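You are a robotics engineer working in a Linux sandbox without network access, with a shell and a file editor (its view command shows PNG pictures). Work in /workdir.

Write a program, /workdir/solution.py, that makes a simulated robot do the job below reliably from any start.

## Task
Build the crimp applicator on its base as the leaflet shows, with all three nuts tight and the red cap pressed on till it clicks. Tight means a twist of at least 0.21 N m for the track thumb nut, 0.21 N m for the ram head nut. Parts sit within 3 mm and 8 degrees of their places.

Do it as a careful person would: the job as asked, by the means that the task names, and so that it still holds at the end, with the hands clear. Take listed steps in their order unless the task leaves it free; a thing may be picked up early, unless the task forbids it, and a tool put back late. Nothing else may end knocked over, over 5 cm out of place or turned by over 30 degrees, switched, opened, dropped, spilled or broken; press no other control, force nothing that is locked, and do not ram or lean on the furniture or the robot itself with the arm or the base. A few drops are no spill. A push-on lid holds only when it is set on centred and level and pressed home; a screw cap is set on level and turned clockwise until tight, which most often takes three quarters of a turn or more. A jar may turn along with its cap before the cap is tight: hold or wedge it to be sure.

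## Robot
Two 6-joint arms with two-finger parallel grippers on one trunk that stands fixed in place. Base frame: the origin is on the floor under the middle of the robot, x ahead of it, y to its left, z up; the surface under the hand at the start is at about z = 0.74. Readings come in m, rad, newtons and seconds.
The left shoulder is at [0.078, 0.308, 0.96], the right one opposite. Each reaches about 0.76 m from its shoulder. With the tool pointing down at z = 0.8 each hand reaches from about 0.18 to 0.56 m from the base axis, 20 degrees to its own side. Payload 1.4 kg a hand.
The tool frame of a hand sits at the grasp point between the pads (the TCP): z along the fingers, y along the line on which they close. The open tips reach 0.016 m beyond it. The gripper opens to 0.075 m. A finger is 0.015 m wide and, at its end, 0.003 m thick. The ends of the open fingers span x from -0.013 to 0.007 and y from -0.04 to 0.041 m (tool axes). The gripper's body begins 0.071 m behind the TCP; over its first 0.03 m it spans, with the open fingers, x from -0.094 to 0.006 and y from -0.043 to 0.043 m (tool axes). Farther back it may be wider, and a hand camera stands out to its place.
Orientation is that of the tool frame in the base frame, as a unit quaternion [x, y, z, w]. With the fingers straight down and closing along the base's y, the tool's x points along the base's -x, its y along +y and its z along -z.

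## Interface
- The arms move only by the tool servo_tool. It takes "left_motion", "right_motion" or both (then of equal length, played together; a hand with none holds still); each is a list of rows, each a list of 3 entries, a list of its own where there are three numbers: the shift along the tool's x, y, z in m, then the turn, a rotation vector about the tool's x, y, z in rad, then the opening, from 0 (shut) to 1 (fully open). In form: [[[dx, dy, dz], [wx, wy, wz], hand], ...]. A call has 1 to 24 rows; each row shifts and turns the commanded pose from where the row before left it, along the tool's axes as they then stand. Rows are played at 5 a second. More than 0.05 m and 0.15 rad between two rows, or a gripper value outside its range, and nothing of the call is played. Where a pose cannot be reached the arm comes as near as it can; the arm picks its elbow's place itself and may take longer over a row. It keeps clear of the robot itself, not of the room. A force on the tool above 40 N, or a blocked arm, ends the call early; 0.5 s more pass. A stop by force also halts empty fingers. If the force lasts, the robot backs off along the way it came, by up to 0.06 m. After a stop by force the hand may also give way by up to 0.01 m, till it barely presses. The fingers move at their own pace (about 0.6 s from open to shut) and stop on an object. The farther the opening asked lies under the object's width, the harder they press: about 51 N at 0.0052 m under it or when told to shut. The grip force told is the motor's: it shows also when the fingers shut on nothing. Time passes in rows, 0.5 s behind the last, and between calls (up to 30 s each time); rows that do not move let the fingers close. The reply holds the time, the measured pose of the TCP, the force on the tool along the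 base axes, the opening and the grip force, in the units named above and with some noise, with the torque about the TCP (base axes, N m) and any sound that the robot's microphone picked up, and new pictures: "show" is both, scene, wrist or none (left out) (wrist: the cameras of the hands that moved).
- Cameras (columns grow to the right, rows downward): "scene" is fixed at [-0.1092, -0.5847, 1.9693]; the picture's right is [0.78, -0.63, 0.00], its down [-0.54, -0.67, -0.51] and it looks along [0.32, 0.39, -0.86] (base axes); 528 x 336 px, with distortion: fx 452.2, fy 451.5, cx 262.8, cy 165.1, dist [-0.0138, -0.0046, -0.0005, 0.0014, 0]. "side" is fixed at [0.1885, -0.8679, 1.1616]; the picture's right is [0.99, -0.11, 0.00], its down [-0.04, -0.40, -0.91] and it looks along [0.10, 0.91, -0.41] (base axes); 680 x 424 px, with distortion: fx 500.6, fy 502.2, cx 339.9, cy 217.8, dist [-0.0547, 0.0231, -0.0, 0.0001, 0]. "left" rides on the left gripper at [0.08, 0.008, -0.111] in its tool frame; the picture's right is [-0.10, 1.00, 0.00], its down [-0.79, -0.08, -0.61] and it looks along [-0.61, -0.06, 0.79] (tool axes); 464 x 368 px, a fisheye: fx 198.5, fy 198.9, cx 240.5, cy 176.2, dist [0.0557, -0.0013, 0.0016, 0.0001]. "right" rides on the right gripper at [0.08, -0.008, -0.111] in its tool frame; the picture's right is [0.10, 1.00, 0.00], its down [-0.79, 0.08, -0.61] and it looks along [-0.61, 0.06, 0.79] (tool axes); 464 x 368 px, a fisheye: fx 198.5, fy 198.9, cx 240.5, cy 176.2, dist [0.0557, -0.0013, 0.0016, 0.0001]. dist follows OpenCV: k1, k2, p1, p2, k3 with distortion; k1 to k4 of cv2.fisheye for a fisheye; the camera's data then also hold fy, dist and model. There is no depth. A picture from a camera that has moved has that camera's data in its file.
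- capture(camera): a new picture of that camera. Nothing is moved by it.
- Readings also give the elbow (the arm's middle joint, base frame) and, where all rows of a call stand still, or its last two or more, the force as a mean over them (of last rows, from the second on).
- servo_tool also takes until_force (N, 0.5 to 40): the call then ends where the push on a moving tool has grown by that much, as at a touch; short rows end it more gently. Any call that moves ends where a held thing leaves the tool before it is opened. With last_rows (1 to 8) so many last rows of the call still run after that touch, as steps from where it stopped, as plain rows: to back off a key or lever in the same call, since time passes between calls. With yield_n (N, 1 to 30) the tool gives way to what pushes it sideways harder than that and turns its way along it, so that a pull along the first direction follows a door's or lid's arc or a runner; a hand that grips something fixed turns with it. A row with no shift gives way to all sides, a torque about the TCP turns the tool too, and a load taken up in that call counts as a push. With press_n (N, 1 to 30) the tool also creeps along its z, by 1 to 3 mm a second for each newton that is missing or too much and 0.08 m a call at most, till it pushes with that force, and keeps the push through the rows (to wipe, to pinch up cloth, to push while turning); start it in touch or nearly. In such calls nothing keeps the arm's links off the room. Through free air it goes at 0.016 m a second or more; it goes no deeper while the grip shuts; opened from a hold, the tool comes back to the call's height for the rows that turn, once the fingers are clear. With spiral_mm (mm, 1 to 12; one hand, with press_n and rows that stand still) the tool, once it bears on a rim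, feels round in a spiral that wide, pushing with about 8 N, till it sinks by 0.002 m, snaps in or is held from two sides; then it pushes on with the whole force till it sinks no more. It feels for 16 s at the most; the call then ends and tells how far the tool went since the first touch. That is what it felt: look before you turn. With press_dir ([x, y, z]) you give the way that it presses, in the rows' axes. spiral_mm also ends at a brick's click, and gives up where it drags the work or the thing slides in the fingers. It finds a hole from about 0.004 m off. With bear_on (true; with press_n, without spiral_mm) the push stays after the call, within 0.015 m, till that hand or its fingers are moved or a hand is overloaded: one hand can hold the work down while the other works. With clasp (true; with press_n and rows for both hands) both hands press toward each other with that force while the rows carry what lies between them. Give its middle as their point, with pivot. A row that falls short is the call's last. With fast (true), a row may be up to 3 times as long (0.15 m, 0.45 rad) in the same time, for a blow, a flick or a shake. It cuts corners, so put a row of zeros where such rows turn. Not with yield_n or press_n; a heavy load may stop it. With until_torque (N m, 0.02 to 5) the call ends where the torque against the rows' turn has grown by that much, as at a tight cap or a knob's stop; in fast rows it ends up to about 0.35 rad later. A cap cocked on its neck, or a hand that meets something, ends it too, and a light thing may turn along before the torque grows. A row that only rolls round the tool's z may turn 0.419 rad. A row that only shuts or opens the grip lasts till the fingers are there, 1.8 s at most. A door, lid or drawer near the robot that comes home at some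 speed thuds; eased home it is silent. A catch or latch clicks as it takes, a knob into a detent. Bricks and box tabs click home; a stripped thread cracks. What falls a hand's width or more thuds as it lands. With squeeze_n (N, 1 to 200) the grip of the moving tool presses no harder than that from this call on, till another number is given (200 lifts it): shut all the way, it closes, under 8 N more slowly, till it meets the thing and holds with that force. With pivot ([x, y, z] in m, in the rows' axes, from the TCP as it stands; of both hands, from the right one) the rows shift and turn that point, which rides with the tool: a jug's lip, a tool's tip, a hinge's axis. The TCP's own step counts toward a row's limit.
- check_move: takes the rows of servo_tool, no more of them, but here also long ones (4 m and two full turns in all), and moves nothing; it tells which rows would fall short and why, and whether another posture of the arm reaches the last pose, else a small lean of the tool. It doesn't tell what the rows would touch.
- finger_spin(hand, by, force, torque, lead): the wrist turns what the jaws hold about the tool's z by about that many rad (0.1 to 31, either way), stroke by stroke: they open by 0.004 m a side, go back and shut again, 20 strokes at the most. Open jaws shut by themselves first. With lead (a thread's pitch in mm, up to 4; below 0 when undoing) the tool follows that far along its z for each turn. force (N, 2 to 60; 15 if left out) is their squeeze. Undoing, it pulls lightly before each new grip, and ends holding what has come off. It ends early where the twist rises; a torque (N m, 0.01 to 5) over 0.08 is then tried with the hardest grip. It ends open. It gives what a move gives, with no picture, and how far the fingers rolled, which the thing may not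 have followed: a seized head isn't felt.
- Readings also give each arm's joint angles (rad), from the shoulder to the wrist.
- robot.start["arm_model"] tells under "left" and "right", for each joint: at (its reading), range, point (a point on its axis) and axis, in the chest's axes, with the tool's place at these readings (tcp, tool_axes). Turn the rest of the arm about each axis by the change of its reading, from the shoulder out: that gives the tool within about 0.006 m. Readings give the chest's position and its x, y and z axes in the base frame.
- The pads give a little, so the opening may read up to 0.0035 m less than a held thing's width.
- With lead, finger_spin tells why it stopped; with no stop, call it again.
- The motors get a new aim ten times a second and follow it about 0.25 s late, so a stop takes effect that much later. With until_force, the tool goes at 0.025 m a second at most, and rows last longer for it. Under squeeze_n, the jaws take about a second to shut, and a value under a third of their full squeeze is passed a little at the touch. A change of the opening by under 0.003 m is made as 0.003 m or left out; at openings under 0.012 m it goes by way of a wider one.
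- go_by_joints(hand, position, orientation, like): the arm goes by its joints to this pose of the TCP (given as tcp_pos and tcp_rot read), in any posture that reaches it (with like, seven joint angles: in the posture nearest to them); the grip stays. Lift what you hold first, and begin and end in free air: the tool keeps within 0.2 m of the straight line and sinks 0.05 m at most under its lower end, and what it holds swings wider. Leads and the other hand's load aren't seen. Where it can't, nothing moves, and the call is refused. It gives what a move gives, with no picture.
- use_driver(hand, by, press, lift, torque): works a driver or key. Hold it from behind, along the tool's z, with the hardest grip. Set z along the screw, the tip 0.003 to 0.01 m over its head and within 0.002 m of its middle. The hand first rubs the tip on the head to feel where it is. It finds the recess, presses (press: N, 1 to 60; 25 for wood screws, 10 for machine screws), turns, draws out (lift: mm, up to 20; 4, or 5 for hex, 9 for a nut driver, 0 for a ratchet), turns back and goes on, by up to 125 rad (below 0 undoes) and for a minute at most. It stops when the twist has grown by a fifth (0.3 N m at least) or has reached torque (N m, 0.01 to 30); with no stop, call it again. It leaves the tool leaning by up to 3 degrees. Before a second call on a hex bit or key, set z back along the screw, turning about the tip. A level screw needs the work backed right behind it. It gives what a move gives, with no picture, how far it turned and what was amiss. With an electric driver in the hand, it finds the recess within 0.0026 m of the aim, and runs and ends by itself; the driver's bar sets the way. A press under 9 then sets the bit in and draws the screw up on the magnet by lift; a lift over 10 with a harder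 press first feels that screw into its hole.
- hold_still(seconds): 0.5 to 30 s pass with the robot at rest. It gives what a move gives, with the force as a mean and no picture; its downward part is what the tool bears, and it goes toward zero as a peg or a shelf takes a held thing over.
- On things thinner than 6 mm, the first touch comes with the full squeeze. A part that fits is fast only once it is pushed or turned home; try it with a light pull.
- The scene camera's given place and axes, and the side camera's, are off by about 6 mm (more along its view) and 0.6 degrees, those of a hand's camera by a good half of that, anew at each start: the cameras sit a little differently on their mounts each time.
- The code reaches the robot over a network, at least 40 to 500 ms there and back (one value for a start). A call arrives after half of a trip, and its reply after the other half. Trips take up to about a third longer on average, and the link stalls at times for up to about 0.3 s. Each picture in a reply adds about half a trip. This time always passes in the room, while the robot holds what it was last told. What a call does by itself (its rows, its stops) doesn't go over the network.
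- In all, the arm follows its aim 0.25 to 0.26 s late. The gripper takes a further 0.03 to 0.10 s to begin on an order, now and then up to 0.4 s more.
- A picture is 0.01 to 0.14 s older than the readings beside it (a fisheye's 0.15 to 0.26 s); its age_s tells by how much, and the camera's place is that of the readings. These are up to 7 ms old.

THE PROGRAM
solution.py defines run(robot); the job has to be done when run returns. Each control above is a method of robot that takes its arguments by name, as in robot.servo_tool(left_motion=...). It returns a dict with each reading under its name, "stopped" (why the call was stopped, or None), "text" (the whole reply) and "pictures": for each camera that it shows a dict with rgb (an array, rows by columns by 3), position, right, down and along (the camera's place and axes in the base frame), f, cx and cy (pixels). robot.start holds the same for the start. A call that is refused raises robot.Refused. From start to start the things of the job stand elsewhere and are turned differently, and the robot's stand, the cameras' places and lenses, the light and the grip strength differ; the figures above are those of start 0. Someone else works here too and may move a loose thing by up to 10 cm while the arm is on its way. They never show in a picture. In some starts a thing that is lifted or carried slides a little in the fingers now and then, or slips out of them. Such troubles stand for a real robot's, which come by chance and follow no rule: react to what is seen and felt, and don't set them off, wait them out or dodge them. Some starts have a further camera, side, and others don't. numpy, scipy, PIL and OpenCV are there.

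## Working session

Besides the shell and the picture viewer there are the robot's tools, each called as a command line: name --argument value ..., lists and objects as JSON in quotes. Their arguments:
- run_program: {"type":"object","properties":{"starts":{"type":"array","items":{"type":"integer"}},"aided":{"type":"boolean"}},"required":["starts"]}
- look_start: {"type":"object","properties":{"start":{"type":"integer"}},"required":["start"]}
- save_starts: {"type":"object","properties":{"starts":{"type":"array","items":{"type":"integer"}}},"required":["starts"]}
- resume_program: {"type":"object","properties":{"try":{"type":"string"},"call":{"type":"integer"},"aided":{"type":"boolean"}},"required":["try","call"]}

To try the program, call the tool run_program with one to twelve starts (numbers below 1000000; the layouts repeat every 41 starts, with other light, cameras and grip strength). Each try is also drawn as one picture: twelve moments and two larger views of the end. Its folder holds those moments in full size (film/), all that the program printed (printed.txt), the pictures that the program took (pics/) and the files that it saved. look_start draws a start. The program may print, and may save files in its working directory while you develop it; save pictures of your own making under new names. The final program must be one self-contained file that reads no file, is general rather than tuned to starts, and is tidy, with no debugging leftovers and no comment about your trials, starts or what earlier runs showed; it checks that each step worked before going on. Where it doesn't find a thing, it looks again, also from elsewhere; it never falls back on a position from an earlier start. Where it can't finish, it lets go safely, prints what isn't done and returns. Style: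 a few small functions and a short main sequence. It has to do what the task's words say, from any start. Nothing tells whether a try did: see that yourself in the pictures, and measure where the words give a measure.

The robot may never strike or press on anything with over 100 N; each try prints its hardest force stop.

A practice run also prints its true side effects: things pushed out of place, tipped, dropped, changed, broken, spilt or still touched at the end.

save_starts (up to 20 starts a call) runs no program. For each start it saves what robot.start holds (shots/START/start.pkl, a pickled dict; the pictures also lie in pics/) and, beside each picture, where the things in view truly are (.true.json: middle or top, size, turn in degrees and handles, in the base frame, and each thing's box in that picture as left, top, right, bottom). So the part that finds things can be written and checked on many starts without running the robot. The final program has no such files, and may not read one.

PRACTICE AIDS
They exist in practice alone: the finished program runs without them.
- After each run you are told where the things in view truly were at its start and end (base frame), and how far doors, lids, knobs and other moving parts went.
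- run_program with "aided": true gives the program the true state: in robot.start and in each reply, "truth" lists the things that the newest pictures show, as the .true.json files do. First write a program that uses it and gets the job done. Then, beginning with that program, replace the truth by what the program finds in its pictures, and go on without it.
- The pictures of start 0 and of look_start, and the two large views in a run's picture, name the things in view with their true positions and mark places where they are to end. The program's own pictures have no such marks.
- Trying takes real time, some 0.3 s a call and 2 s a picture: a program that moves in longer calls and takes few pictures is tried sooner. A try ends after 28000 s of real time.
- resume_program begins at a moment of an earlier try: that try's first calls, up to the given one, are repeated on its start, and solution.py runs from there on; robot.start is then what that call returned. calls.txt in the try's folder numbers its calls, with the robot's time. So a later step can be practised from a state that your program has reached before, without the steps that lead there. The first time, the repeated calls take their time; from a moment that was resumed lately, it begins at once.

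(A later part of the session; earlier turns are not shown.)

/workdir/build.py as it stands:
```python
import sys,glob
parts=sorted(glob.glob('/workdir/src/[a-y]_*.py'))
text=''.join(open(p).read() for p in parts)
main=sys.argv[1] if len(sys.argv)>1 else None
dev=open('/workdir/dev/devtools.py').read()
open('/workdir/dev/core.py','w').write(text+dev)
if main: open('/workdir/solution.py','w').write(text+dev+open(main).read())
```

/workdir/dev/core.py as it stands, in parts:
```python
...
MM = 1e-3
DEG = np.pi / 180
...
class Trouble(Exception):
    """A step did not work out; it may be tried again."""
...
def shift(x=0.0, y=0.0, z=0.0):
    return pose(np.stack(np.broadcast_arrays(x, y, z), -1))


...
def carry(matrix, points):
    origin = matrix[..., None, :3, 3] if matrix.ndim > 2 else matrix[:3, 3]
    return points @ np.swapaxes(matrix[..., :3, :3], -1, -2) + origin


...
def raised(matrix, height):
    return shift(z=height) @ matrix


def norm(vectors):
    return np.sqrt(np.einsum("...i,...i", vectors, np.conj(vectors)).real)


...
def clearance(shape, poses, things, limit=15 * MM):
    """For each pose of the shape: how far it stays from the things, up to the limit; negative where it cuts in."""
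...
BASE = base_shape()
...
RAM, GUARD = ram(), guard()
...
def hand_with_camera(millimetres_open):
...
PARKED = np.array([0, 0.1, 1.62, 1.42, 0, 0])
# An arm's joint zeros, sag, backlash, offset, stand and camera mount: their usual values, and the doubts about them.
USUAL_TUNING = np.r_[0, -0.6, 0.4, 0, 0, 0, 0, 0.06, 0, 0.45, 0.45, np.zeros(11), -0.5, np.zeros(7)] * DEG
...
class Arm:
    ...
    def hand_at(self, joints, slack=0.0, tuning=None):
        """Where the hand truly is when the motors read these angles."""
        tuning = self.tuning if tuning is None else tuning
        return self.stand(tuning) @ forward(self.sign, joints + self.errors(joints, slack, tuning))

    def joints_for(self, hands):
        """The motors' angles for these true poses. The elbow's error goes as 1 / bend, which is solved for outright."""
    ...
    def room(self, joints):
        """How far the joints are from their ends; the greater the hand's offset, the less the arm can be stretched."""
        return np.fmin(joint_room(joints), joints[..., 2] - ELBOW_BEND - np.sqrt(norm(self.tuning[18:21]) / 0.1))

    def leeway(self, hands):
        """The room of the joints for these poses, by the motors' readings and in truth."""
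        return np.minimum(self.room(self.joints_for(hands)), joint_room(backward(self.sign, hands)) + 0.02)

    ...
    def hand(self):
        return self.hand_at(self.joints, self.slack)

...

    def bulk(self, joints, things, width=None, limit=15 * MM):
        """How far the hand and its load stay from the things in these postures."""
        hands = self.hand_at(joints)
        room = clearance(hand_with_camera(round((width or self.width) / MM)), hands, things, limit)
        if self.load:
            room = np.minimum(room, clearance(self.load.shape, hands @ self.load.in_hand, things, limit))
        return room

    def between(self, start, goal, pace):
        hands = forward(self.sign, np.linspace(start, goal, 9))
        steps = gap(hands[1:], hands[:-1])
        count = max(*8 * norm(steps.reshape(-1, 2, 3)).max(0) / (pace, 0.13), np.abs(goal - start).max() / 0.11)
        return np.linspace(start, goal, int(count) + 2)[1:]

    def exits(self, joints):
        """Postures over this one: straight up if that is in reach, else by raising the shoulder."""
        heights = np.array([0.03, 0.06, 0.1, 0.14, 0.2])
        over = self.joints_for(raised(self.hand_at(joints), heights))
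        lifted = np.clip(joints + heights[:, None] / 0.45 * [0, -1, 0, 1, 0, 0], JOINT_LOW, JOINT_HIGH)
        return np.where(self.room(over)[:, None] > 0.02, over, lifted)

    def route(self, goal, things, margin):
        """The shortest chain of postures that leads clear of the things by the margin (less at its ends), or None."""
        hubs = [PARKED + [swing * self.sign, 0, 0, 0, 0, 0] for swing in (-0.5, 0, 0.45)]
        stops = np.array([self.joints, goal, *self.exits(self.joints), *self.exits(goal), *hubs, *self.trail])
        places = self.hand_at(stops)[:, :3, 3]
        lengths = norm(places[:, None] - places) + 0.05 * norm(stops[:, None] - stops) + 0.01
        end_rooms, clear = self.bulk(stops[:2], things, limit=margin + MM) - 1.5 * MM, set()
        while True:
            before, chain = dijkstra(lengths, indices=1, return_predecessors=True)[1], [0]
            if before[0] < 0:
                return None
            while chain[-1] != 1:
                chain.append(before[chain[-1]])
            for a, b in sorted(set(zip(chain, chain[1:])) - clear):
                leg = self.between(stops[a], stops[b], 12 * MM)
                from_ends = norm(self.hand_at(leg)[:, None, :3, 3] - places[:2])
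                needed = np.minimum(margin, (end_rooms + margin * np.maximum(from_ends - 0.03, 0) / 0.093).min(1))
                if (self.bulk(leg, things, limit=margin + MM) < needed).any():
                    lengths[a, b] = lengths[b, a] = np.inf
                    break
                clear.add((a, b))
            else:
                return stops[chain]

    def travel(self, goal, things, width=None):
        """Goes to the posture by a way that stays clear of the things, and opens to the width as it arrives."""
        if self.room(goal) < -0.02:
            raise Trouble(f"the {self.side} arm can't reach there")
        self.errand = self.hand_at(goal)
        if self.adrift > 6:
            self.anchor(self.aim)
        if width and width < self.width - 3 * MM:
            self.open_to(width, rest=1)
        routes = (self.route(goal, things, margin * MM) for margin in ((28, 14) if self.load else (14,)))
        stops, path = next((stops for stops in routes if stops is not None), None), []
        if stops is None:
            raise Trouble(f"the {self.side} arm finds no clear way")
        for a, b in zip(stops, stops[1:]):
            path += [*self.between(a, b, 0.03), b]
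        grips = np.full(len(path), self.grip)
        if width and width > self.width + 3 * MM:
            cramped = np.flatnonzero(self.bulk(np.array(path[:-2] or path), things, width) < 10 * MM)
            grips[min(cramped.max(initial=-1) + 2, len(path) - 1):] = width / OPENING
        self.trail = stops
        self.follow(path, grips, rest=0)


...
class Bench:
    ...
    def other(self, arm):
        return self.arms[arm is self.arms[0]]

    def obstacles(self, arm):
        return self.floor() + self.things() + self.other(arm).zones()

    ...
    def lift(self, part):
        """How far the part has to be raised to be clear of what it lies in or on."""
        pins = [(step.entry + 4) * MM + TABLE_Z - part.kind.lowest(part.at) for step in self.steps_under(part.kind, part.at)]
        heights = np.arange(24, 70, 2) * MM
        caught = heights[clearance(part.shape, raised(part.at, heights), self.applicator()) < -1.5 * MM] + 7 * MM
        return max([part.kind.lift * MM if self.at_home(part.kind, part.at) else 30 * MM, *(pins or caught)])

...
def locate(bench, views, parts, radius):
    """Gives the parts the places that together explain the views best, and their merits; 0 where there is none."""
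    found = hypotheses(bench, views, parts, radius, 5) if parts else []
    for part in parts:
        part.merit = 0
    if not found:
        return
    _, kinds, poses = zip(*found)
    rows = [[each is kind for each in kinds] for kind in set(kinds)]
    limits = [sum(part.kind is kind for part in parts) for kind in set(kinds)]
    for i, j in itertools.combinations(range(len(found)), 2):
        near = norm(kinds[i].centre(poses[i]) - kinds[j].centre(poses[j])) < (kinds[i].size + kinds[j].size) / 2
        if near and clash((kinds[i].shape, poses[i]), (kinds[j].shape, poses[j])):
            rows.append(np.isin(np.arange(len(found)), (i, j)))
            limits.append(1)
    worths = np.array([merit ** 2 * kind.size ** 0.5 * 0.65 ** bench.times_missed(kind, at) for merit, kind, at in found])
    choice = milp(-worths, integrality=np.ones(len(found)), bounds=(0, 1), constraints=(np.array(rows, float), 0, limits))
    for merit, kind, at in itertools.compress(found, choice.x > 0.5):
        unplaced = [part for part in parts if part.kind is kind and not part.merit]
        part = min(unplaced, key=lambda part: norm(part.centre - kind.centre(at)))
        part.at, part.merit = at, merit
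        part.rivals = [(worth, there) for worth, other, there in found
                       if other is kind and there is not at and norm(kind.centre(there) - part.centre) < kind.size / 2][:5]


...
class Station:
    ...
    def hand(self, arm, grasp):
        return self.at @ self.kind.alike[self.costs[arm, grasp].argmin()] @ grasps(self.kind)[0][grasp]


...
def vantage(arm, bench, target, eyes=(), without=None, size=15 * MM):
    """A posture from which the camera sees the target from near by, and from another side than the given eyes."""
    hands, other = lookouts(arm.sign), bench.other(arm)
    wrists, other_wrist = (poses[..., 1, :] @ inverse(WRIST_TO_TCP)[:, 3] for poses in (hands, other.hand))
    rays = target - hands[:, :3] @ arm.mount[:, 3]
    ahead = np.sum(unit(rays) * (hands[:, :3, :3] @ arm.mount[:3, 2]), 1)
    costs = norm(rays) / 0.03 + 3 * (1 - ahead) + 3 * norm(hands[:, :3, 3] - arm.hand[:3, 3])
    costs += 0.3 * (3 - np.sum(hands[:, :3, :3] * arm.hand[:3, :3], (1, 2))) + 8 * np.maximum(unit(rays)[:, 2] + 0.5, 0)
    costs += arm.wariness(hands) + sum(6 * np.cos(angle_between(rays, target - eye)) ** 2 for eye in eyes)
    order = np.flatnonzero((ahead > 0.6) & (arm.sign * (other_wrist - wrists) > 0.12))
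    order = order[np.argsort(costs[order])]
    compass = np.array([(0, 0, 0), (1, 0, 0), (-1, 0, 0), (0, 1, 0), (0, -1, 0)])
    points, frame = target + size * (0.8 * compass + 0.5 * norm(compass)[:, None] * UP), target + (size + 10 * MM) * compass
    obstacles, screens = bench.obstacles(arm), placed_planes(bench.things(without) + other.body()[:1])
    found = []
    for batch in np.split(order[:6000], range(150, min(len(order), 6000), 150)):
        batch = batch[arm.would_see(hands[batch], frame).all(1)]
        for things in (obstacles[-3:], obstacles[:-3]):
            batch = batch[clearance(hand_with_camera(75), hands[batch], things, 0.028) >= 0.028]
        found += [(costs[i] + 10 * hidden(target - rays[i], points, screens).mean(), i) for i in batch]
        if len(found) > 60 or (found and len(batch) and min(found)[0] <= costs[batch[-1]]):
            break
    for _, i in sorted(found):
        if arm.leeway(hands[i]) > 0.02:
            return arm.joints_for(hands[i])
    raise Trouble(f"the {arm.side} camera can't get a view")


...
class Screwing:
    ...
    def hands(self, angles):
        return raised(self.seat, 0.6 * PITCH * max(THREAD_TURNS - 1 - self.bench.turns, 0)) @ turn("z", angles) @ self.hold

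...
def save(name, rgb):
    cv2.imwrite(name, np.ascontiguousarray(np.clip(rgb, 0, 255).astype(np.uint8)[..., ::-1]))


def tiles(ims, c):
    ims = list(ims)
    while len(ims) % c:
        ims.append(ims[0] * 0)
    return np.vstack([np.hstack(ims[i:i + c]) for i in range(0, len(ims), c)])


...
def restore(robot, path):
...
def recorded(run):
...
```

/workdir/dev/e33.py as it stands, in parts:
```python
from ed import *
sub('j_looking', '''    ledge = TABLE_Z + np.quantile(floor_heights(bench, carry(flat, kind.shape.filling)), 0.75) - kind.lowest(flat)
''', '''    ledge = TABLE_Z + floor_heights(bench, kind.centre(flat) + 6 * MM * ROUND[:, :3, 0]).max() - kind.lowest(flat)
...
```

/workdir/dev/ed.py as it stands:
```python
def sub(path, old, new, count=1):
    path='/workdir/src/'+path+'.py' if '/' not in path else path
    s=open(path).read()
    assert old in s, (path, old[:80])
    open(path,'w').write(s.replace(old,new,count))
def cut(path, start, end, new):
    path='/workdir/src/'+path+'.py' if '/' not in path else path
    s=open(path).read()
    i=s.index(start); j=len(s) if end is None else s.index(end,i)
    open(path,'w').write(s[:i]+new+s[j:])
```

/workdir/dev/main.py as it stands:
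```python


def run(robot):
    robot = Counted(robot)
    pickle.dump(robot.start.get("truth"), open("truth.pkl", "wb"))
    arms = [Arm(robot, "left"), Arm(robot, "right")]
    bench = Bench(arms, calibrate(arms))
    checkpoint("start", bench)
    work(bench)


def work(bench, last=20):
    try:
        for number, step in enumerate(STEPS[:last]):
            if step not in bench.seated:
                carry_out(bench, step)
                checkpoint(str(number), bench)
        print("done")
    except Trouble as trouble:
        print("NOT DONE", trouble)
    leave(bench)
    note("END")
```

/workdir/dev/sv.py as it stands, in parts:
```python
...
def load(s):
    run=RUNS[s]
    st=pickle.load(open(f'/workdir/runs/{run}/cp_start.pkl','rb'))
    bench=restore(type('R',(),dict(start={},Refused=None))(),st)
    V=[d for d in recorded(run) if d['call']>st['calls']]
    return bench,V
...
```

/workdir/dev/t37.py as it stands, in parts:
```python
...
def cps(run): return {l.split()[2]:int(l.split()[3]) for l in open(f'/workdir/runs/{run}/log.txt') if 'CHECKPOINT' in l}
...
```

```bash
cd /workdir && sed -n 320,330p runs/069_start257/calls.txt; cat > dev/t95.py <<'E'
from t37 import *
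run='069_start257'; c=cps(run); bench=restore(Rb,f'/workdir/runs/{run}/cp_5.pkl'); arm=bench.arms[1]
V=[d for d in recorded(run) if c['5']-12<d['call']<=c['5']+6]
for d in V: print(d['call'],d['side'],d['hand'][:3,3]*1000,d['hand'][:3,2],d['width'])
d=[d for d in V if d['call']<=c['5']][-1]
arm.joints=arm.joints_for(d['hand']); arm.width=d['width']
print('left',bench.arms[0].joints/DEG,bench.arms[0].hand[:3,3])
goal=PARKED + [-0.45 * arm.sign, 0, 0, 0, 0, 0]
things=bench.obstacles(arm)
stops=arm.route(goal,things,0.014); print(stops/DEG)
path=[]
for a,b in zip(stops,stops[1:]): path+=[*arm.between(a,b,0.03),b]
path=np.array(path)
for j,r in zip(path,arm.bulk(path,things,limit=0.05)): print(arm.hand_at(j)[:3,3]*1000, j/DEG, round(r*1000,1))
print([(p.kind.name,(p.centre*1000).round()) for p in bench.loose])
save('/workdir/v/a.png',tiles([d['picture']['rgb'] for d in V][:6],3))
E
cd dev && OMP_NUM_THREADS=1 python t95.py
```

```text
320 744.5 s servo_tool
321 747.5 s servo_tool
322 749.2 s servo_tool
323 750.8 s servo_tool
324 751.6 s servo_tool
325 752.7 s go_by_joints
326 754.4 s servo_tool
327 755.2 s go_by_joints
328 760.4 s servo_tool
329 764.3 s servo_tool
330 765.1 s servo_tool
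324 right [379.2   68.94 798.74] [ 0.64 -0.39 -0.66] 0.024
330 left [378.91  67.71 952.67] [ 0.41 -0.   -0.91] 0.0747
left [25.68  5.81 92.97 81.17  0.13  0.28] [0.29 0.41 1.01]
[[ 67.76  69.9   56.18  63.27  48.31 -75.75]
 [-25.78   5.73  92.82  81.36   0.     0.  ]]
[396.37  46.78 808.66] [ 64.3   67.52  57.53  63.94  46.52 -72.95] -2.3
[411.63  23.66 818.44] [ 60.83  65.14  58.89  64.61  44.73 -70.14] -1.7
[424.91  -0.23 828.06] [ 57.37  62.77  60.25  65.28  42.94 -67.34] -0.1
[436.18 -24.7  837.53] [ 53.9   60.39  61.61  65.95  41.15 -64.53] 5.9
[445.42 -49.56 846.84] [ 50.44  58.01  62.96  66.62  39.36 -61.73] 15.2
[452.63 -74.62 855.97] [ 46.97  55.64  64.32  67.29  37.57 -58.92] 24.5
[457.82 -99.7  864.93] [ 43.51  53.26  65.68  67.96  35.79 -56.11] 32.5
[ 461.04 -124.61  873.72] [ 40.04  50.88  67.03  68.63  34.   -53.31] 36.3
[ 462.35 -149.17  882.33] [ 36.58  48.51  68.39  69.3   32.21 -50.5 ] 43.2
[ 461.8  -173.23  890.76] [ 33.11  46.13  69.75  69.97  30.42 -47.7 ] 50.0
[ 459.5  -196.63  899.  ] [ 29.65  43.76  71.11  70.64  28.63 -44.89] 50.0
[ 455.54 -219.21  907.07] [ 26.19  41.38  72.46  71.31  26.84 -42.09] 50.0
[ 450.03 -240.87  914.96] [ 22.72  39.    73.82  71.98  25.05 -39.28] 50.0
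[ 443.09 -261.46  922.67] [ 19.26  36.63  75.18  72.65  23.26 -36.47] 50.0
[ 434.87 -280.91  930.19] [ 15.79  34.25  76.53  73.32  21.47 -33.67] 50.0
[ 425.5  -299.11  937.54] [ 12.33  31.87  77.89  73.99  19.68 -30.86] 50.0
[ 415.12 -316.01  944.72] [  8.86  29.5   79.25  74.66  17.89 -28.06] 50.0
[ 403.88 -331.54  951.71] [  5.4   27.12  80.61  75.33  16.1  -25.25] 50.0
[ 391.94 -345.67  958.54] [  1.93  24.74  81.96  76.    14.31 -22.45] 50.0
[ 379.44 -358.37  965.19] [ -1.53  22.37  83.32  76.67  12.52 -19.64] 50.0
[ 366.54 -369.66  971.67] [ -5.    19.99  84.68  77.34  10.74 -16.83] 50.0
[ 353.37 -379.52  977.99] [ -8.46  17.61  86.03  78.01   8.95 -14.03] 50.0
[ 340.09 -387.99  984.13] [-11.92  15.24  87.39  78.68   7.16 -11.22] 50.0
[ 326.82 -395.11  990.11] [-15.39  12.86  88.75  79.35   5.37  -8.42] 50.0
[ 313.68 -400.92  995.92] [-18.85  10.48  90.1   80.02   3.58  -5.61] 50.0
[ 300.81 -405.49 1001.57] [-22.32   8.11  91.46  80.69   1.79  -2.81] 50.0
[ 288.31 -408.9  1007.06] [-25.78   5.73  92.82  81.36   0.     0.  ] 50.0
[ 288.31 -408.9  1007.06] [-25.78   5.73  92.82  81.36   0.     0.  ] 50.0
[('red cap', array([481., 174., 754.])), ('feed track', array([290., 358., 753.])), ('strip guide', array([360., 358., 752.])), ('drag washer', array([345., 263., 752.])), ('drag washer', array([345., 202., 752.])), ('thumb nut', array([392., 186., 756.])), ('thumb nut', array([391., 278., 756.])), ('ram', array([ 504., -353.,  772.])), ('wire crimper', array([ 478., -264.,  779.])), ('insulation crimper', array([ 477., -334.,  779.])), ('wire dial', array([ 314., -178.,  754.])), ('insulation dial', array([ 309., -271.,  753.])), ('guard', array([ 348., -324.,  785.])), ('head nut', array([ 303., -362.,  758.]))]
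```

```bash
cd /workdir/dev && cat > e39.py <<'E'
from ed import *
sub('e_arm', '''        stops = np.array([self.joints, goal, *self.exits(self.joints), *self.exits(goal), *hubs, *self.trail])
''', '''        backs = self.joints_for(self.hand_at(np.array([self.joints, goal])) @ shift(z=-0.045))
        backs = backs[self.room(backs) > 0.02]
        stops = np.array([self.joints, goal, *self.exits(self.joints), *self.exits(goal), *backs, *hubs, *self.trail])
''')
sub('e_arm', '''for margin in ((28, 14) if self.load else (14,)))''', '''for margin in (28, 20, 14))''')
sub('j_looking', '''        for things in (obstacles[-3:], obstacles[:-3]):
''', '''        batch = batch[arm.leeway(hands[batch]) > 0.02]
        for things in (obstacles[-3:], obstacles[:-3]):
''')
sub('j_looking', '''    for _, i in sorted(found):
        if arm.leeway(hands[i]) > 0.02:
            return arm.joints_for(hands[i])
    raise Trouble(f"the {arm.side} camera can't get a view")
''', '''    if not found:
        raise Trouble(f"the {arm.side} camera can't get a view")
    return arm.joints_for(hands[min(found)[1]])
''')
E
cat > t96.py <<'E'
from t37 import *
run='069_start261'; bench=restore(Rb,f'/workdir/runs/{run}/cp_12.pkl'); arm=bench.arms[1]
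for a in bench.arms: a.joints=PARKED + [-0.45 * a.sign, 0, 0, 0, 0, 0]; a.width=0.075
print(arm.tuning[18:21])
part=[p for p in bench.loose if p.kind is RAM][0]
eyes=[]
for k in range(3):
    t=time.time()
    try:
        j=vantage(arm,bench,part.centre,eyes,part,0.045); eye=(arm.hand_at(j)@arm.mount)[:3,3]; eyes.append(eye); arm.joints=j
        print(j/DEG, eye, norm(eye-part.centre), time.time()-t)
    except Trouble as e: print(e,time.time()-t)
E
OMP_NUM_THREADS=1 python t96.py; python e39.py; cd ..; python build.py dev/main.py; cd dev; OMP_NUM_THREADS=1 python t96.py
cat >> t95.py <<'E'
for shape,at in things: print(shape is BASE, clearance(hand_with_camera(24), arm.hand_at(arm.joints)[None], [(shape,at)]), end=' ')
for m in (28,20):
    t=time.time(); stops=arm.route(goal,things,m*MM); print(m,time.time()-t, stops)
    if stops is not None:
        path=[]
        for a,b in zip(stops,stops[1:]): path+=[*arm.between(a,b,0.012),b]
        path=np.array(path)[:12]
        for j,r in zip(path,arm.bulk(path,things,limit=0.05)): print(arm.hand_at(j)[:3,3]*1000, j/DEG, round(r*1000,1))
E
OMP_NUM_THREADS=1 python t95.py | tail -36
```

```text
[-0.01  0.    0.  ]
the right camera can't get a view 4.708693981170654
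the right camera can't get a view 0.12069535255432129
the right camera can't get a view 0.12051892280578613
[-0.01  0.    0.  ]
[12.29 37.51 83.74 23.22  4.14  6.62] [ 0.45 -0.2   0.91] 0.18357260444521345 4.733420133590698
[ -3.19  60.44  41.99  70.12 -51.55 -90.97] [ 0.59 -0.36  0.9 ] 0.2056632276187167 0.09243202209472656
[ 26.62  63.43  35.29  66.88   5.05 -91.49] [ 0.59 -0.16  0.99] 0.19061004417380983 0.05650782585144043
[ 326.82 -395.11  990.11] [-15.39  12.86  88.75  79.35   5.37  -8.42] 50.0
[ 313.68 -400.92  995.92] [-18.85  10.48  90.1   80.02   3.58  -5.61] 50.0
[ 300.81 -405.49 1001.57] [-22.32   8.11  91.46  80.69   1.79  -2.81] 50.0
[ 288.31 -408.9  1007.06] [-25.78   5.73  92.82  81.36   0.     0.  ] 50.0
[ 288.31 -408.9  1007.06] [-25.78   5.73  92.82  81.36   0.     0.  ] 50.0
[('red cap', array([481., 174., 754.])), ('feed track', array([290., 358., 753.])), ('strip guide', array([360., 358., 752.])), ('drag washer', array([345., 263., 752.])), ('drag washer', array([345., 202., 752.])), ('thumb nut', array([392., 186., 756.])), ('thumb nut', array([391., 278., 756.])), ('ram', array([ 504., -353.,  772.])), ('wire crimper', array([ 478., -264.,  779.])), ('insulation crimper', array([ 477., -334.,  779.])), ('wire dial', array([ 314., -178.,  754.])), ('insulation dial', array([ 309., -271.,  753.])), ('guard', array([ 348., -324.,  785.])), ('head nut', array([ 303., -362.,  758.]))]
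False [0.01] False [0.01] False [0.01] False [-0.01] False [0.01] False [0.01] False [0.01] True [0.01] False [0.01] False [0.01] False [0.01] False [0.01] False [0.01] False [0.01] False [0.01] False [0.01] False [0.01] False [0.01] False [0.01] False [0.01] False [0.01] False [0.01] False [0.01] False [0.01] False [0.01] False [0.01] False [0.01] False [0.01] False [0.01] False [0.01] False [0.01] 28 0.09399604797363281 [[ 1.18  1.22  0.98  1.1   0.84 -1.32]
 [ 1.18  1.16  0.98  1.17  0.84 -1.32]
 [-0.45  0.1   1.62  1.42  0.    0.  ]]
[379.28  69.13 808.73] [ 67.75  68.73  56.13  64.46  48.31 -75.78] -3.8
[379.28  69.13 818.74] [ 67.73  67.56  56.09  65.66  48.32 -75.8 ] 1.9
[379.2   68.94 828.74] [ 67.71  66.39  56.05  66.86  48.32 -75.82] 6.2
[379.2   68.94 828.74] [ 67.71  66.39  56.05  66.86  48.32 -75.82] 6.2
[386.31  59.68 832.31] [ 66.3   65.47  56.61  67.08  47.59 -74.67] 11.5
[393.09  50.26 835.85] [ 64.88  64.55  57.16  67.3   46.85 -73.52] 14.1
[399.55  40.7  839.36] [ 63.46  63.63  57.72  67.52  46.12 -72.38] 17.7
[405.67  30.99 842.84] [ 62.05  62.71  58.28  67.74  45.39 -71.23] 21.3
[411.46  21.17 846.3 ] [ 60.63  61.79  58.84  67.96  44.66 -70.08] 18.0
[416.92  11.24 849.73] [ 59.21  60.87  59.39  68.18  43.93 -68.93] 19.5
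[422.03   1.21 853.14] [ 57.8   59.95  59.95  68.4   43.19 -67.78] 22.3
[426.81  -8.9  856.51] [ 56.38  59.03  60.51  68.62  42.46 -66.63] 22.6
20 0.06337714195251465 [[ 1.18  1.22  0.98  1.1   0.84 -1.32]
 [ 0.    0.1   1.62  1.42  0.    0.  ]
 [-0.45  0.1   1.62  1.42  0.    0.  ]]
[385.46  60.03 804.06] [ 66.41  68.61  56.91  63.63  47.34 -74.24] 1.0
[391.37  50.95 809.34] [ 65.05  67.33  57.64  63.99  46.38 -72.72] -2.9
[396.91  41.71 814.57] [ 63.69  66.05  58.38  64.35  45.41 -71.21] -3.3
[402.09  32.34 819.77] [ 62.34  64.76  59.11  64.71  44.45 -69.69] -0.8
[406.89  22.86 824.92] [ 60.98  63.48  59.84  65.07  43.48 -68.18] 5.3
[411.32  13.27 830.03] [ 59.63  62.2   60.57  65.44  42.51 -66.66] 6.1
[415.37   3.59 835.1 ] [ 58.27  60.91  61.31  65.8   41.55 -65.15] 7.0
[419.04  -6.15 840.12] [ 56.92  59.63  62.04  66.16  40.58 -63.63] 11.2
[422.34 -15.95 845.09] [ 55.56  58.35  62.77  66.52  39.61 -62.12] 13.5
[425.25 -25.77 850.01] [ 54.21  57.06  63.51  66.88  38.65 -60.6 ] 17.6
[427.78 -35.62 854.89] [ 52.85  55.78  64.24  67.25  37.68 -59.09] 22.2
[429.94 -45.46 859.72] [ 51.5   54.5   64.97  67.61  36.72 -57.57] 26.7
```

```bash
cd /workdir/dev && cat > t97.py <<'E'
from t37 import *
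run='069_start257'; c=cps(run); bench=restore(Rb,f'/workdir/runs/{run}/cp_5.pkl'); arm=bench.arms[1]
V=[d for d in recorded(run) if c['5']-12<d['call']<=c['5']+6]
d=[d for d in V if d['call']<=c['5']][-1]
arm.joints=arm.joints_for(d['hand']); arm.width=d['width']
goal=PARKED + [-0.45 * arm.sign, 0, 0, 0, 0, 0]
things=bench.obstacles(arm)
path=np.vstack([arm.joints,arm.between(arm.joints,goal,0.015)[:14]])
for j in path:
    r=np.array([arm.bulk(j[None],[t],limit=0.04)[0] for t in things])*1000
    print(arm.hand_at(j)[:3,3]*1000,[(int(i),round(float(r[i]),1)) for i in np.flatnonzero(r<35)])
print(bench.base[:3,3], arm.hand_at(arm.joints))
print(carry(arm.hand_at(arm.joints),hand_with_camera(24).vertices).min(0))
E
OMP_NUM_THREADS=1 python t97.py; cat ../src/c_hand.py; sed -n 1,125p ../src/i_planning.py
```

```text
[379.2   68.94 798.74] [(0, 22.6), (1, 6.7), (3, -7.4), (7, 12.6), (12, 27.4), (13, 15.9)]
[388.18  57.78 803.81] [(0, 29.0), (1, 7.7), (3, 3.3), (7, 3.3), (12, 30.0), (13, 17.4)]
[396.68  46.35 808.85] [(1, 24.4), (3, 15.4), (7, -1.7), (10, 31.2), (11, 31.6), (12, 30.4), (13, 22.0), (18, 34.5)]
[404.67  34.67 813.85] [(1, 34.9), (3, 26.7), (7, -2.4), (9, 31.1), (10, 25.5), (11, 26.7), (12, 29.3), (13, 26.6)]
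[412.17  22.77 818.81] [(7, -1.3), (9, 27.2), (10, 22.5), (11, 26.6), (12, 29.0), (13, 31.4)]
[419.14  10.67 823.73] [(7, 1.4), (9, 22.3), (10, 21.8), (11, 31.6), (12, 28.0)]
[425.6   -1.6  828.61] [(7, 0.4), (9, 27.1), (10, 26.6), (12, 27.4)]
[431.54 -14.02 833.44] [(7, 3.2), (9, 32.4), (10, 32.2), (12, 30.5)]
[436.95 -26.56 838.24] [(7, 6.6)]
[441.83 -39.21 842.99] [(7, 9.9)]
[446.19 -51.92 847.7 ] [(7, 16.0)]
[450.01 -64.68 852.37] [(7, 21.9)]
[453.32 -77.46 856.99] [(7, 27.2)]
[456.1  -90.25 861.57] [(7, 31.1)]
[ 458.36 -103.    866.1 ] [(7, 31.9)]
[0.42 0.03 0.74] [[ 0.57 -0.52  0.64  0.38]
 [-0.34 -0.85 -0.39  0.07]
 [ 0.75  0.   -0.66  0.8 ]
 [ 0.    0.    0.    1.  ]]
[0.16 0.05 0.76]


# ---------------------------------------------------------------- the robot's build

OPENING = 0.075
FINGER_TIP = 15.5 * MM
# Cross sections of a finger: z, x of its far and near edge, y of its inner and outer face.
FINGER = np.array([(15.5, -3.0, 5.7, -0.6, 3.05), (-12, -28.8, 6.2, 0.9, 7.6),
                   (-38, -55, 6.7, 2.3, 17.9), (-52.7, -95, 6.9, 3.1, 23.7), (-63.4, -95, 7.1, 3.7, 24.2)])
UPPER_ARM, FOREARM, WRIST, ELBOW_BEND, SHOULDER_OFFSET = 0.264, 0.2522, 0.074, 0.2402, 0.02
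WRIST_TO_TCP = shift(0.044, 0, 0.1663)
JOINT_LOW = np.array([-1.6, -1.0, 0.42, -1.48, -1.48, -2.0])
JOINT_HIGH = np.array([1.6, 1.9, 2.9, 1.48, 1.48, 2.0])
FINGERS_DOWN = turn("y", np.pi)
CAMERA = np.array([80, 0, -111]) * MM


@lru_cache(None)
def hand_shape(millimetres_open):
    hand = Shape()
    for side in (1, -1):
        sections = [[(x, side * (millimetres_open / 2 + y), z) for x in (far, near) for y in (inner, outer)]
                    for z, far, near, inner, outer in FINGER]
        for lower, upper in zip(sections, sections[1:]):
            hand.solid(lower + upper, edges=False)
            hand.line(lower[3], upper[3])
        hand.line(sections[0][2], sections[3][2]).line(sections[0][0], sections[1][0], sections[2][0])
    half = max(46, millimetres_open / 2 + 24)
    hand.box((-97, 9), (-half, half), (-73, -60), edges=False).box((-100, 8), (-46, 46), (-92, -73), edges=False)
    hand.box((-106, -10), (-38, 38), (-215, -92), edges=False)
    return hand


@lru_cache(None)
def hand_with_camera(millimetres_open):
    hand = Shape()
    for corners in hand_shape(millimetres_open).corners:
        hand.solid(corners / MM, edges=False)
    outline = ((68, -110), (80, -101), (91, -101), (102, -118), (102, -136), (68, -136))
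    camera = [(x, y, z) for x, z in outline for y in (-22, 22)]
    return hand.box((-10, 75), (-14, 14), (-126, -110), edges=False).solid(camera, edges=False)


# The room round a hand that the other arm keeps out of.
HAND_ZONE = (Shape().box((-156, 58), (-96, 96), (-300, -20), edges=False).box((58, 140), (-60, 60), (-175, -65), edges=False)
             .box((-65, 35), (-65, 65), (-20, 45), edges=False))
LINK_ZONE = Shape().box((-90, 90), (-85, 85), (-60, 320), edges=False)


def shoulder(sign):
    return np.array([0.06, -0.3 * sign, 0.96])


def forward(sign, joints):
    """The hand's pose for the joint angles: swing, shoulder, elbow, wrist pitch, wrist yaw, roll."""
    swing, lift, elbow, pitch, yaw, roll = np.moveaxis(joints, -1, 0)
    slopes = np.stack([lift, lift + elbow - ELBOW_BEND, lift + elbow + pitch], -1)
    lengths = (UPPER_ARM, FOREARM, WRIST)
    wrist = shift(SHOULDER_OFFSET + np.sin(slopes) @ lengths, 0, np.cos(slopes) @ lengths)
    return (pose(shoulder(sign)) @ turn("z", swing) @ wrist @ turn("y", slopes[..., 2])
            @ turn("x", yaw) @ turn("z", roll) @ WRIST_TO_TCP)


def links(sign, joints):
    """The poses of the upper arm and the forearm, with z along them."""
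    upper = pose(shoulder(sign)) @ turn("z", joints[0]) @ shift(SHOULDER_OFFSET) @ turn("y", joints[1])
    return upper, upper @ shift(z=UPPER_ARM) @ turn("y", joints[2] - ELBOW_BEND)


def backward(sign, hands):
    """The joint angles for the hand's pose; NaN where it is out of reach."""
    wrist = hands @ inverse(WRIST_TO_TCP)
    x, y, z = np.moveaxis(wrist[..., :3, 3] - shoulder(sign), -1, 0)
    swing = np.arctan2(y, x)
    axes = turn("z", -swing) @ wrist
    slope = np.arctan2(axes[..., 0, 2], axes[..., 2, 2]) % (2 * np.pi)
    out, up = np.hypot(x, y) - SHOULDER_OFFSET - WRIST * np.sin(slope), z - WRIST * np.cos(slope)
    with np.errstate(invalid="ignore"):
        bend = np.arccos((out ** 2 + up ** 2 - UPPER_ARM ** 2 - FOREARM ** 2) / (2 * UPPER_ARM * FOREARM))
    lift = np.arctan2(out, up) - np.arctan2(FOREARM * np.sin(bend), UPPER_ARM + FOREARM * np.cos(bend))
    return np.stack([swing, lift, bend + ELBOW_BEND, slope - lift - bend - ELBOW_BEND,
                     np.arcsin(np.clip(-axes[..., 1, 2], -1, 1)), np.arctan2(axes[..., 1, 0], axes[..., 1, 1])], -1)


def joint_room(joints):
    """How far the joints are from their ends, in rad; negative where the posture can't be had."""
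    return np.nan_to_num(np.minimum(joints - JOINT_LOW, JOINT_HIGH - joints).min(-1), nan=-1)


def jacobian(sign, joints):
    return gap(forward(sign, joints + 1e-6 * np.eye(6)), forward(sign, joints)).T / 1e-6


def weight_levers(joints):
    """Roughly the torques that the arm's own weight puts on its joints, in N m."""
    _, lift, elbow, pitch, yaw, _ = np.moveaxis(joints, -1, 0)
    slope = lift + elbow + pitch
    on_wrist = (0.65 + 0.6 * np.cos(yaw)) * np.sin(slope)
    on_elbow = on_wrist + 5.0 * np.sin(lift + elbow - ELBOW_BEND)
    on_yaw = 0.6 * np.sin(yaw) * np.cos(slope)
    return np.stack([0 * lift, on_elbow + 8.2 * np.sin(lift), on_elbow, on_wrist, on_yaw, 0 * lift], -1)


# ---------------------------------------------------------------- choosing grasps, and where to set a part down between them

TILTS = np.arange(48) * 7.5 * DEG
# Where on the pads a part is pinched: x and the way up from the tip, in mm, and the cost.
PAD_SPOTS = ((0.5, 1.5, 1.6), (0.5, 3.5, 0.5), (0, 6, 0), (3.7, 2, 2.6))
BACK_OFF = np.array([0, 8, 18, 32]) * MM
TAKING_SLACK, LEAVING_SLACK = 10 * MM, 5 * MM
REGRASP_COST, LEAN_COST, SLOP_COST, BLIND_COST = 4.0, 0.7, 1.5, 6.0


@lru_cache(None)
def grasps(kind):
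    """The hand's poses on a part, their widths and costs; grasps that differ only in tilt follow each other."""
    hands, widths, costs = [], [], []
    for point, axis, width, own in kind.pinches:
        sides = [0] if len(kind.alike) > 1 and kind is not LEVER else [0, np.pi]
        for side, (x, depth, cost) in itertools.product(sides, PAD_SPOTS):
            frame = pose(np.array(point) * MM) @ turn("z", side + {"x": np.pi / 2, "y": 0}[axis]) @ FINGERS_DOWN
            poses = frame @ turn("y", TILTS) @ shift(-x * MM, 0, depth * MM - FINGER_TIP)
            cuts = clearance(hand_with_camera(round(width) + 8), poses, [(kind.shape, np.eye(4))]) < 2.4 * MM
            hands.append(poses)
            widths.append(np.full(len(poses), width * MM))
            costs.append(np.where(cuts, np.inf, cost + own))
    return np.vstack(hands), np.concatenate(widths), np.concatenate(costs)


def posture_costs(arm, hands, lift):
    """How awkward it is for the arm to hold its hand like this, and higher by the lift; inf where it can't."""
    room = np.minimum(arm.leeway(hands), arm.room(arm.joints_for(raised(hands, lift))) + 0.02)
    lean = np.arccos(np.clip(-hands[:, 2, 2], -1, 1))
    return np.where(room > 0.04, 0.1 / np.maximum(room, 0.04) + (lean / (35 * DEG)) ** 2 + arm.wariness(hands), np.inf)


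def blindness(hands, things):
    """How much the things hide from the camera what is between the fingers, there and a little way back."""
    targets = np.array([(8, y, 2) for y in (-9, 0, 9)] * 2) * MM
    eyes = CAMERA - np.repeat([0, BACK_OFF[-1]], 3)[:, None] * UP
    eyes, targets = (carry(hands, points).reshape(-1, 3) for points in (eyes, targets))
    return hidden(eyes, targets, placed_planes(things)).reshape(-1, 6).mean(1)


def squeeze_costs(hands, width, floor, things, lift):
    """How cramped it is for the hand to come and go there; inf where it does not fit."""
    shape = hand_with_camera(round(width / MM))
    costs = np.where(clearance(shape, hands, floor[1:], 4 * MM) > 0.7 * MM, 0.0, np.inf)
    beside = np.full(len(hands), 9 * MM)
    for moved in [hands @ shift(z=-way) for way in BACK_OFF] + [raised(hands, lift * share) for share in (0.3, 1)]:
        some = np.flatnonzero(np.isfinite(costs) & (beside > -1.5 * MM))
        beside[some] = np.minimum(beside[some], clearance(shape, moved[some], things, 9 * MM))
    costs = np.where(beside > -1.5 * MM, costs + ((9 * MM - beside) / (4 * MM)) ** 2.5, np.inf)
    costs[np.isfinite(costs)] += BLIND_COST * blindness(hands[np.isfinite(costs)], things)
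    return costs


def above(level, kind, at, slack):
    """For each grasp and each of the part's like poses: whether the hand points down and stays over the level."""
    holds, widths, own = grasps(kind)
    hands = at @ kind.alike @ holds[:, None]
    fine = np.isfinite(own)[:, None] & (hands[..., 2, 2] < -0.2)
    for width in np.unique(widths):
        some = fine & (widths == width)[:, None]
        heights = hands[some][:, 2, :3] @ hand_with_camera(round((width + slack) / MM)).vertices.T
        fine[some] = heights.min(1) + hands[some][:, 2, 3] > level + 0.7 * MM
    return fine


class Station:
    """A pose of a part, and what it costs each arm to hold it there by each grasp in each of its like poses."""

    def __init__(self, bench, kind, at, things, slack, lift, fine=None):
        self.bench, self.kind, self.at, self.things, self.slack, self.lift = bench, kind, at, things, slack, lift
        self.rows = np.argwhere(above(TABLE_Z, kind, at, slack) if fine is None else fine)
        self.hands = at @ kind.alike[self.rows[:, 1]] @ grasps(kind)[0][self.rows[:, 0]]
        self.postures = np.array([posture_costs(arm, self.hands, lift) for arm in bench.arms])
        self.squeezes, self.checked = np.zeros(len(self.rows)), np.zeros(len(grasps(kind)[0]), bool)
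        self.update()

    def update(self):
        self.costs = np.full((2, len(self.checked), len(self.kind.alike)), np.inf, np.float32)
        self.costs[:, self.rows[:, 0], self.rows[:, 1]] = self.postures + self.squeezes
        self.least = self.costs.min(2)

    def check(self, grasp):
        """Adds what the things round about cost to this grasp and its neighbours in tilt. Tells if that was news."""
        if self.checked[grasp]:
            return False
        family = np.arange(len(self.checked)) // 12 == grasp // 12
        some = family[self.rows[:, 0]] & np.isfinite(self.postures).any(0)
        width = grasps(self.kind)[1][grasp] + self.slack
        self.squeezes[some] = squeeze_costs(self.hands[some], width, self.bench.floor(), self.things, self.lift)
        self.checked |= family
        self.update()
        return True

    def best(self):
        """The least cost of holding the part here, with the arm and the grasp that have it."""
        while True:
            costs = self.least + grasps(self.kind)[2]
            arm, grasp = np.unravel_index(costs.argmin(), costs.shape)
            if np.isinf(costs.min()) or not self.check(grasp):
                return costs.min(), arm, grasp

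    def hand(self, arm, grasp):
        return self.at @ self.kind.alike[self.costs[arm, grasp].argmin()] @ grasps(self.kind)[0][grasp]


def free_spots(bench, part):
    """Level places with room round them: the best in the middle, on the left and on the right."""
    front = bench.first_base[0, 3] - 0.21
    spots = np.array([(x, y, TABLE_Z) for x in np.arange(front + 0.05, 0.5, 0.015) for y in np.arange(-0.42, 0.43, 0.015)])
    size = norm(np.ptp(part.shape.bounds, axis=0)) / 2
    level = np.ones(len(spots), bool)
    for board, at in bench.floor()[1:]:
        outside = (np.abs(carry(inverse(at), spots)[:, :2]) - board.bounds[1, :2]).max(1)
        spots[outside < 0, 2] += BOARD_TOP * MM
        level &= np.abs(outside) > size + 12 * MM
    probes = np.vstack([carry(at, shape.probes) for shape, at in bench.things(part)[1:]])
    room = cKDTree(probes[probes[:, 2] < TABLE_Z + 0.08, :2]).query(spots[:, :2])[0] - size
    spots, room = spots[level & (room > 12 * MM)], room[level & (room > 12 * MM)]
    wishes = [(0.33, 0.0), (0.38, 0.23), (0.38, -0.23), (0.46, 0.33), (0.46, -0.33)]
    best = {(0.4 * norm(spots[:, :2] - wish) - np.minimum(room, 0.06)).argmin() for wish in wishes if len(spots)}
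    return spots[sorted(best)]
```

```bash
cd /workdir/dev && cat > e40.py <<'E'
from ed import *
cut('e_arm', '    def bulk(self', '    def between(self', '''    def rooms(self, joints, things, width=None, limit=15 * MM):
        """For each thing: how far the hand and its load stay from it in these postures."""
        hands = self.hand_at(joints)
        bodies = [(hand_with_camera(round((width or self.width) / MM)), hands)]
        bodies += [(self.load.shape, hands @ self.load.in_hand)] if self.load else []
        return np.min([[clearance(shape, poses, [thing], limit) for thing in things] for shape, poses in bodies], 0)

    def bulk(self, joints, things, width=None):
        return self.rooms(joints, things, width).min(0)

''')
sub('e_arm', '''    def route(self, goal, things, margin):
        """The shortest chain of postures that leads clear of the things by the margin (less at its ends), or None."""
''', '''    def route(self, goal, things, margin, end_margin):
        """The shortest chain of postures that leads clear of the things by the margin, or None.

        Near its ends it may pass as close as they lie to their nearest thing; to others, only as close as the end margin.
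        """
''')
sub('e_arm', '''        end_rooms, clear = self.bulk(stops[:2], things, limit=margin + MM) - 1.5 * MM, set()
''', '''        end_rooms = self.rooms(stops[:2], things, limit=margin + MM)[:, None] - 1.5 * MM
        end_rooms, clear = np.minimum(end_rooms, np.maximum(end_rooms.min(0), end_margin)), set()
''')
sub('e_arm', '''/ 0.093).min(1))
                if (self.bulk(leg, things, limit=margin + MM) < needed).any():''', '''/ 0.093).min(-1))
                if (self.rooms(leg, things, limit=margin + MM) < needed).any():''')
sub('e_arm', '''        routes = (self.route(goal, things, margin * MM) for margin in (28, 20, 14))
''', '''        routes = (self.route(goal, things, *margins) for margins in ROUTE_MARGINS)
''')
sub('e_arm', '''# An arm's joint zeros''', '''ROUTE_MARGINS = np.array([(28, 8), (20, 7), (14, 5), (14, -np.inf)]) * MM  # for a way and for its ends, the best first
# An arm's joint zeros''')
E
python e40.py; cd ..; python build.py dev/main.py; cd dev; cat > t98.py <<'E'
# replays journeys between recorded views: which margins succeed, and how long they take
from t37 import *
import collections
cnt=collections.Counter(); T=[]
for run in sys.argv[1:]:
    c=cps(run); R=recorded(run)
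    for k in range(0,19):
        if str(k+1) not in c: continue
        bench=restore(Rb,f'/workdir/runs/{run}/cp_{k}.pkl')
        V=[d for d in R if c[str(k)]<=d['call']<=c[str(k+1)]]
        if len(V)>14: V=V[-7:]
        for a,b in zip(V,V[1:]):
            if a['load'] and not b['load']: continue
            if b['load'] and not a['load']: continue
            arm=bench.arms[a['side']=='right']; other=bench.other(arm); other.joints=PARKED + [-0.45 * other.sign, 0, 0, 0, 0, 0]
            arm.joints=arm.joints_for(a['hand']); arm.width=a['width']; arm.load=None; arm.trail=[]
            loose=list(bench.loose)
            if a['load']:
                part=min((p for p in bench.loose if p.kind.name==a['load'][0]),key=lambda p:norm(p.centre-a['hand'][:3,3])); bench.loose.remove(part); part.in_hand=a['load'][1]; arm.load=part
                if norm(part.centre-a['hand'][:3,3])<0.05: arm.joints=arm.joints_for(raised(a['hand'],bench.lift(part)))
            goal=arm.joints_for(b['hand']) if b['side']==a['side'] else PARKED + [-0.45 * arm.sign, 0, 0, 0, 0, 0]
            if np.isfinite(goal).all() and np.isfinite(arm.joints).all():
                t=time.time()
                for lv,m in enumerate(ROUTE_MARGINS):
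                    s=arm.route(goal,bench.obstacles(arm),*m)
                    if s is not None: break
                else: lv=9
                T.append(time.time()-t); cnt[lv]+=1
                if lv>1: print(run,k+1,a['call'],a['load'] and a['load'][0],lv,round(T[-1],2))
            bench.loose=loose; arm.load=None
print(cnt,np.mean(T),np.max(T),np.sum(T))
E
OMP_NUM_THREADS=1 python t98.py 069_start257 069_start255 069_start285
```

```text
Counter({0: 280}) 0.1084866498197828 0.9579055309295654 30.376261949539185
```

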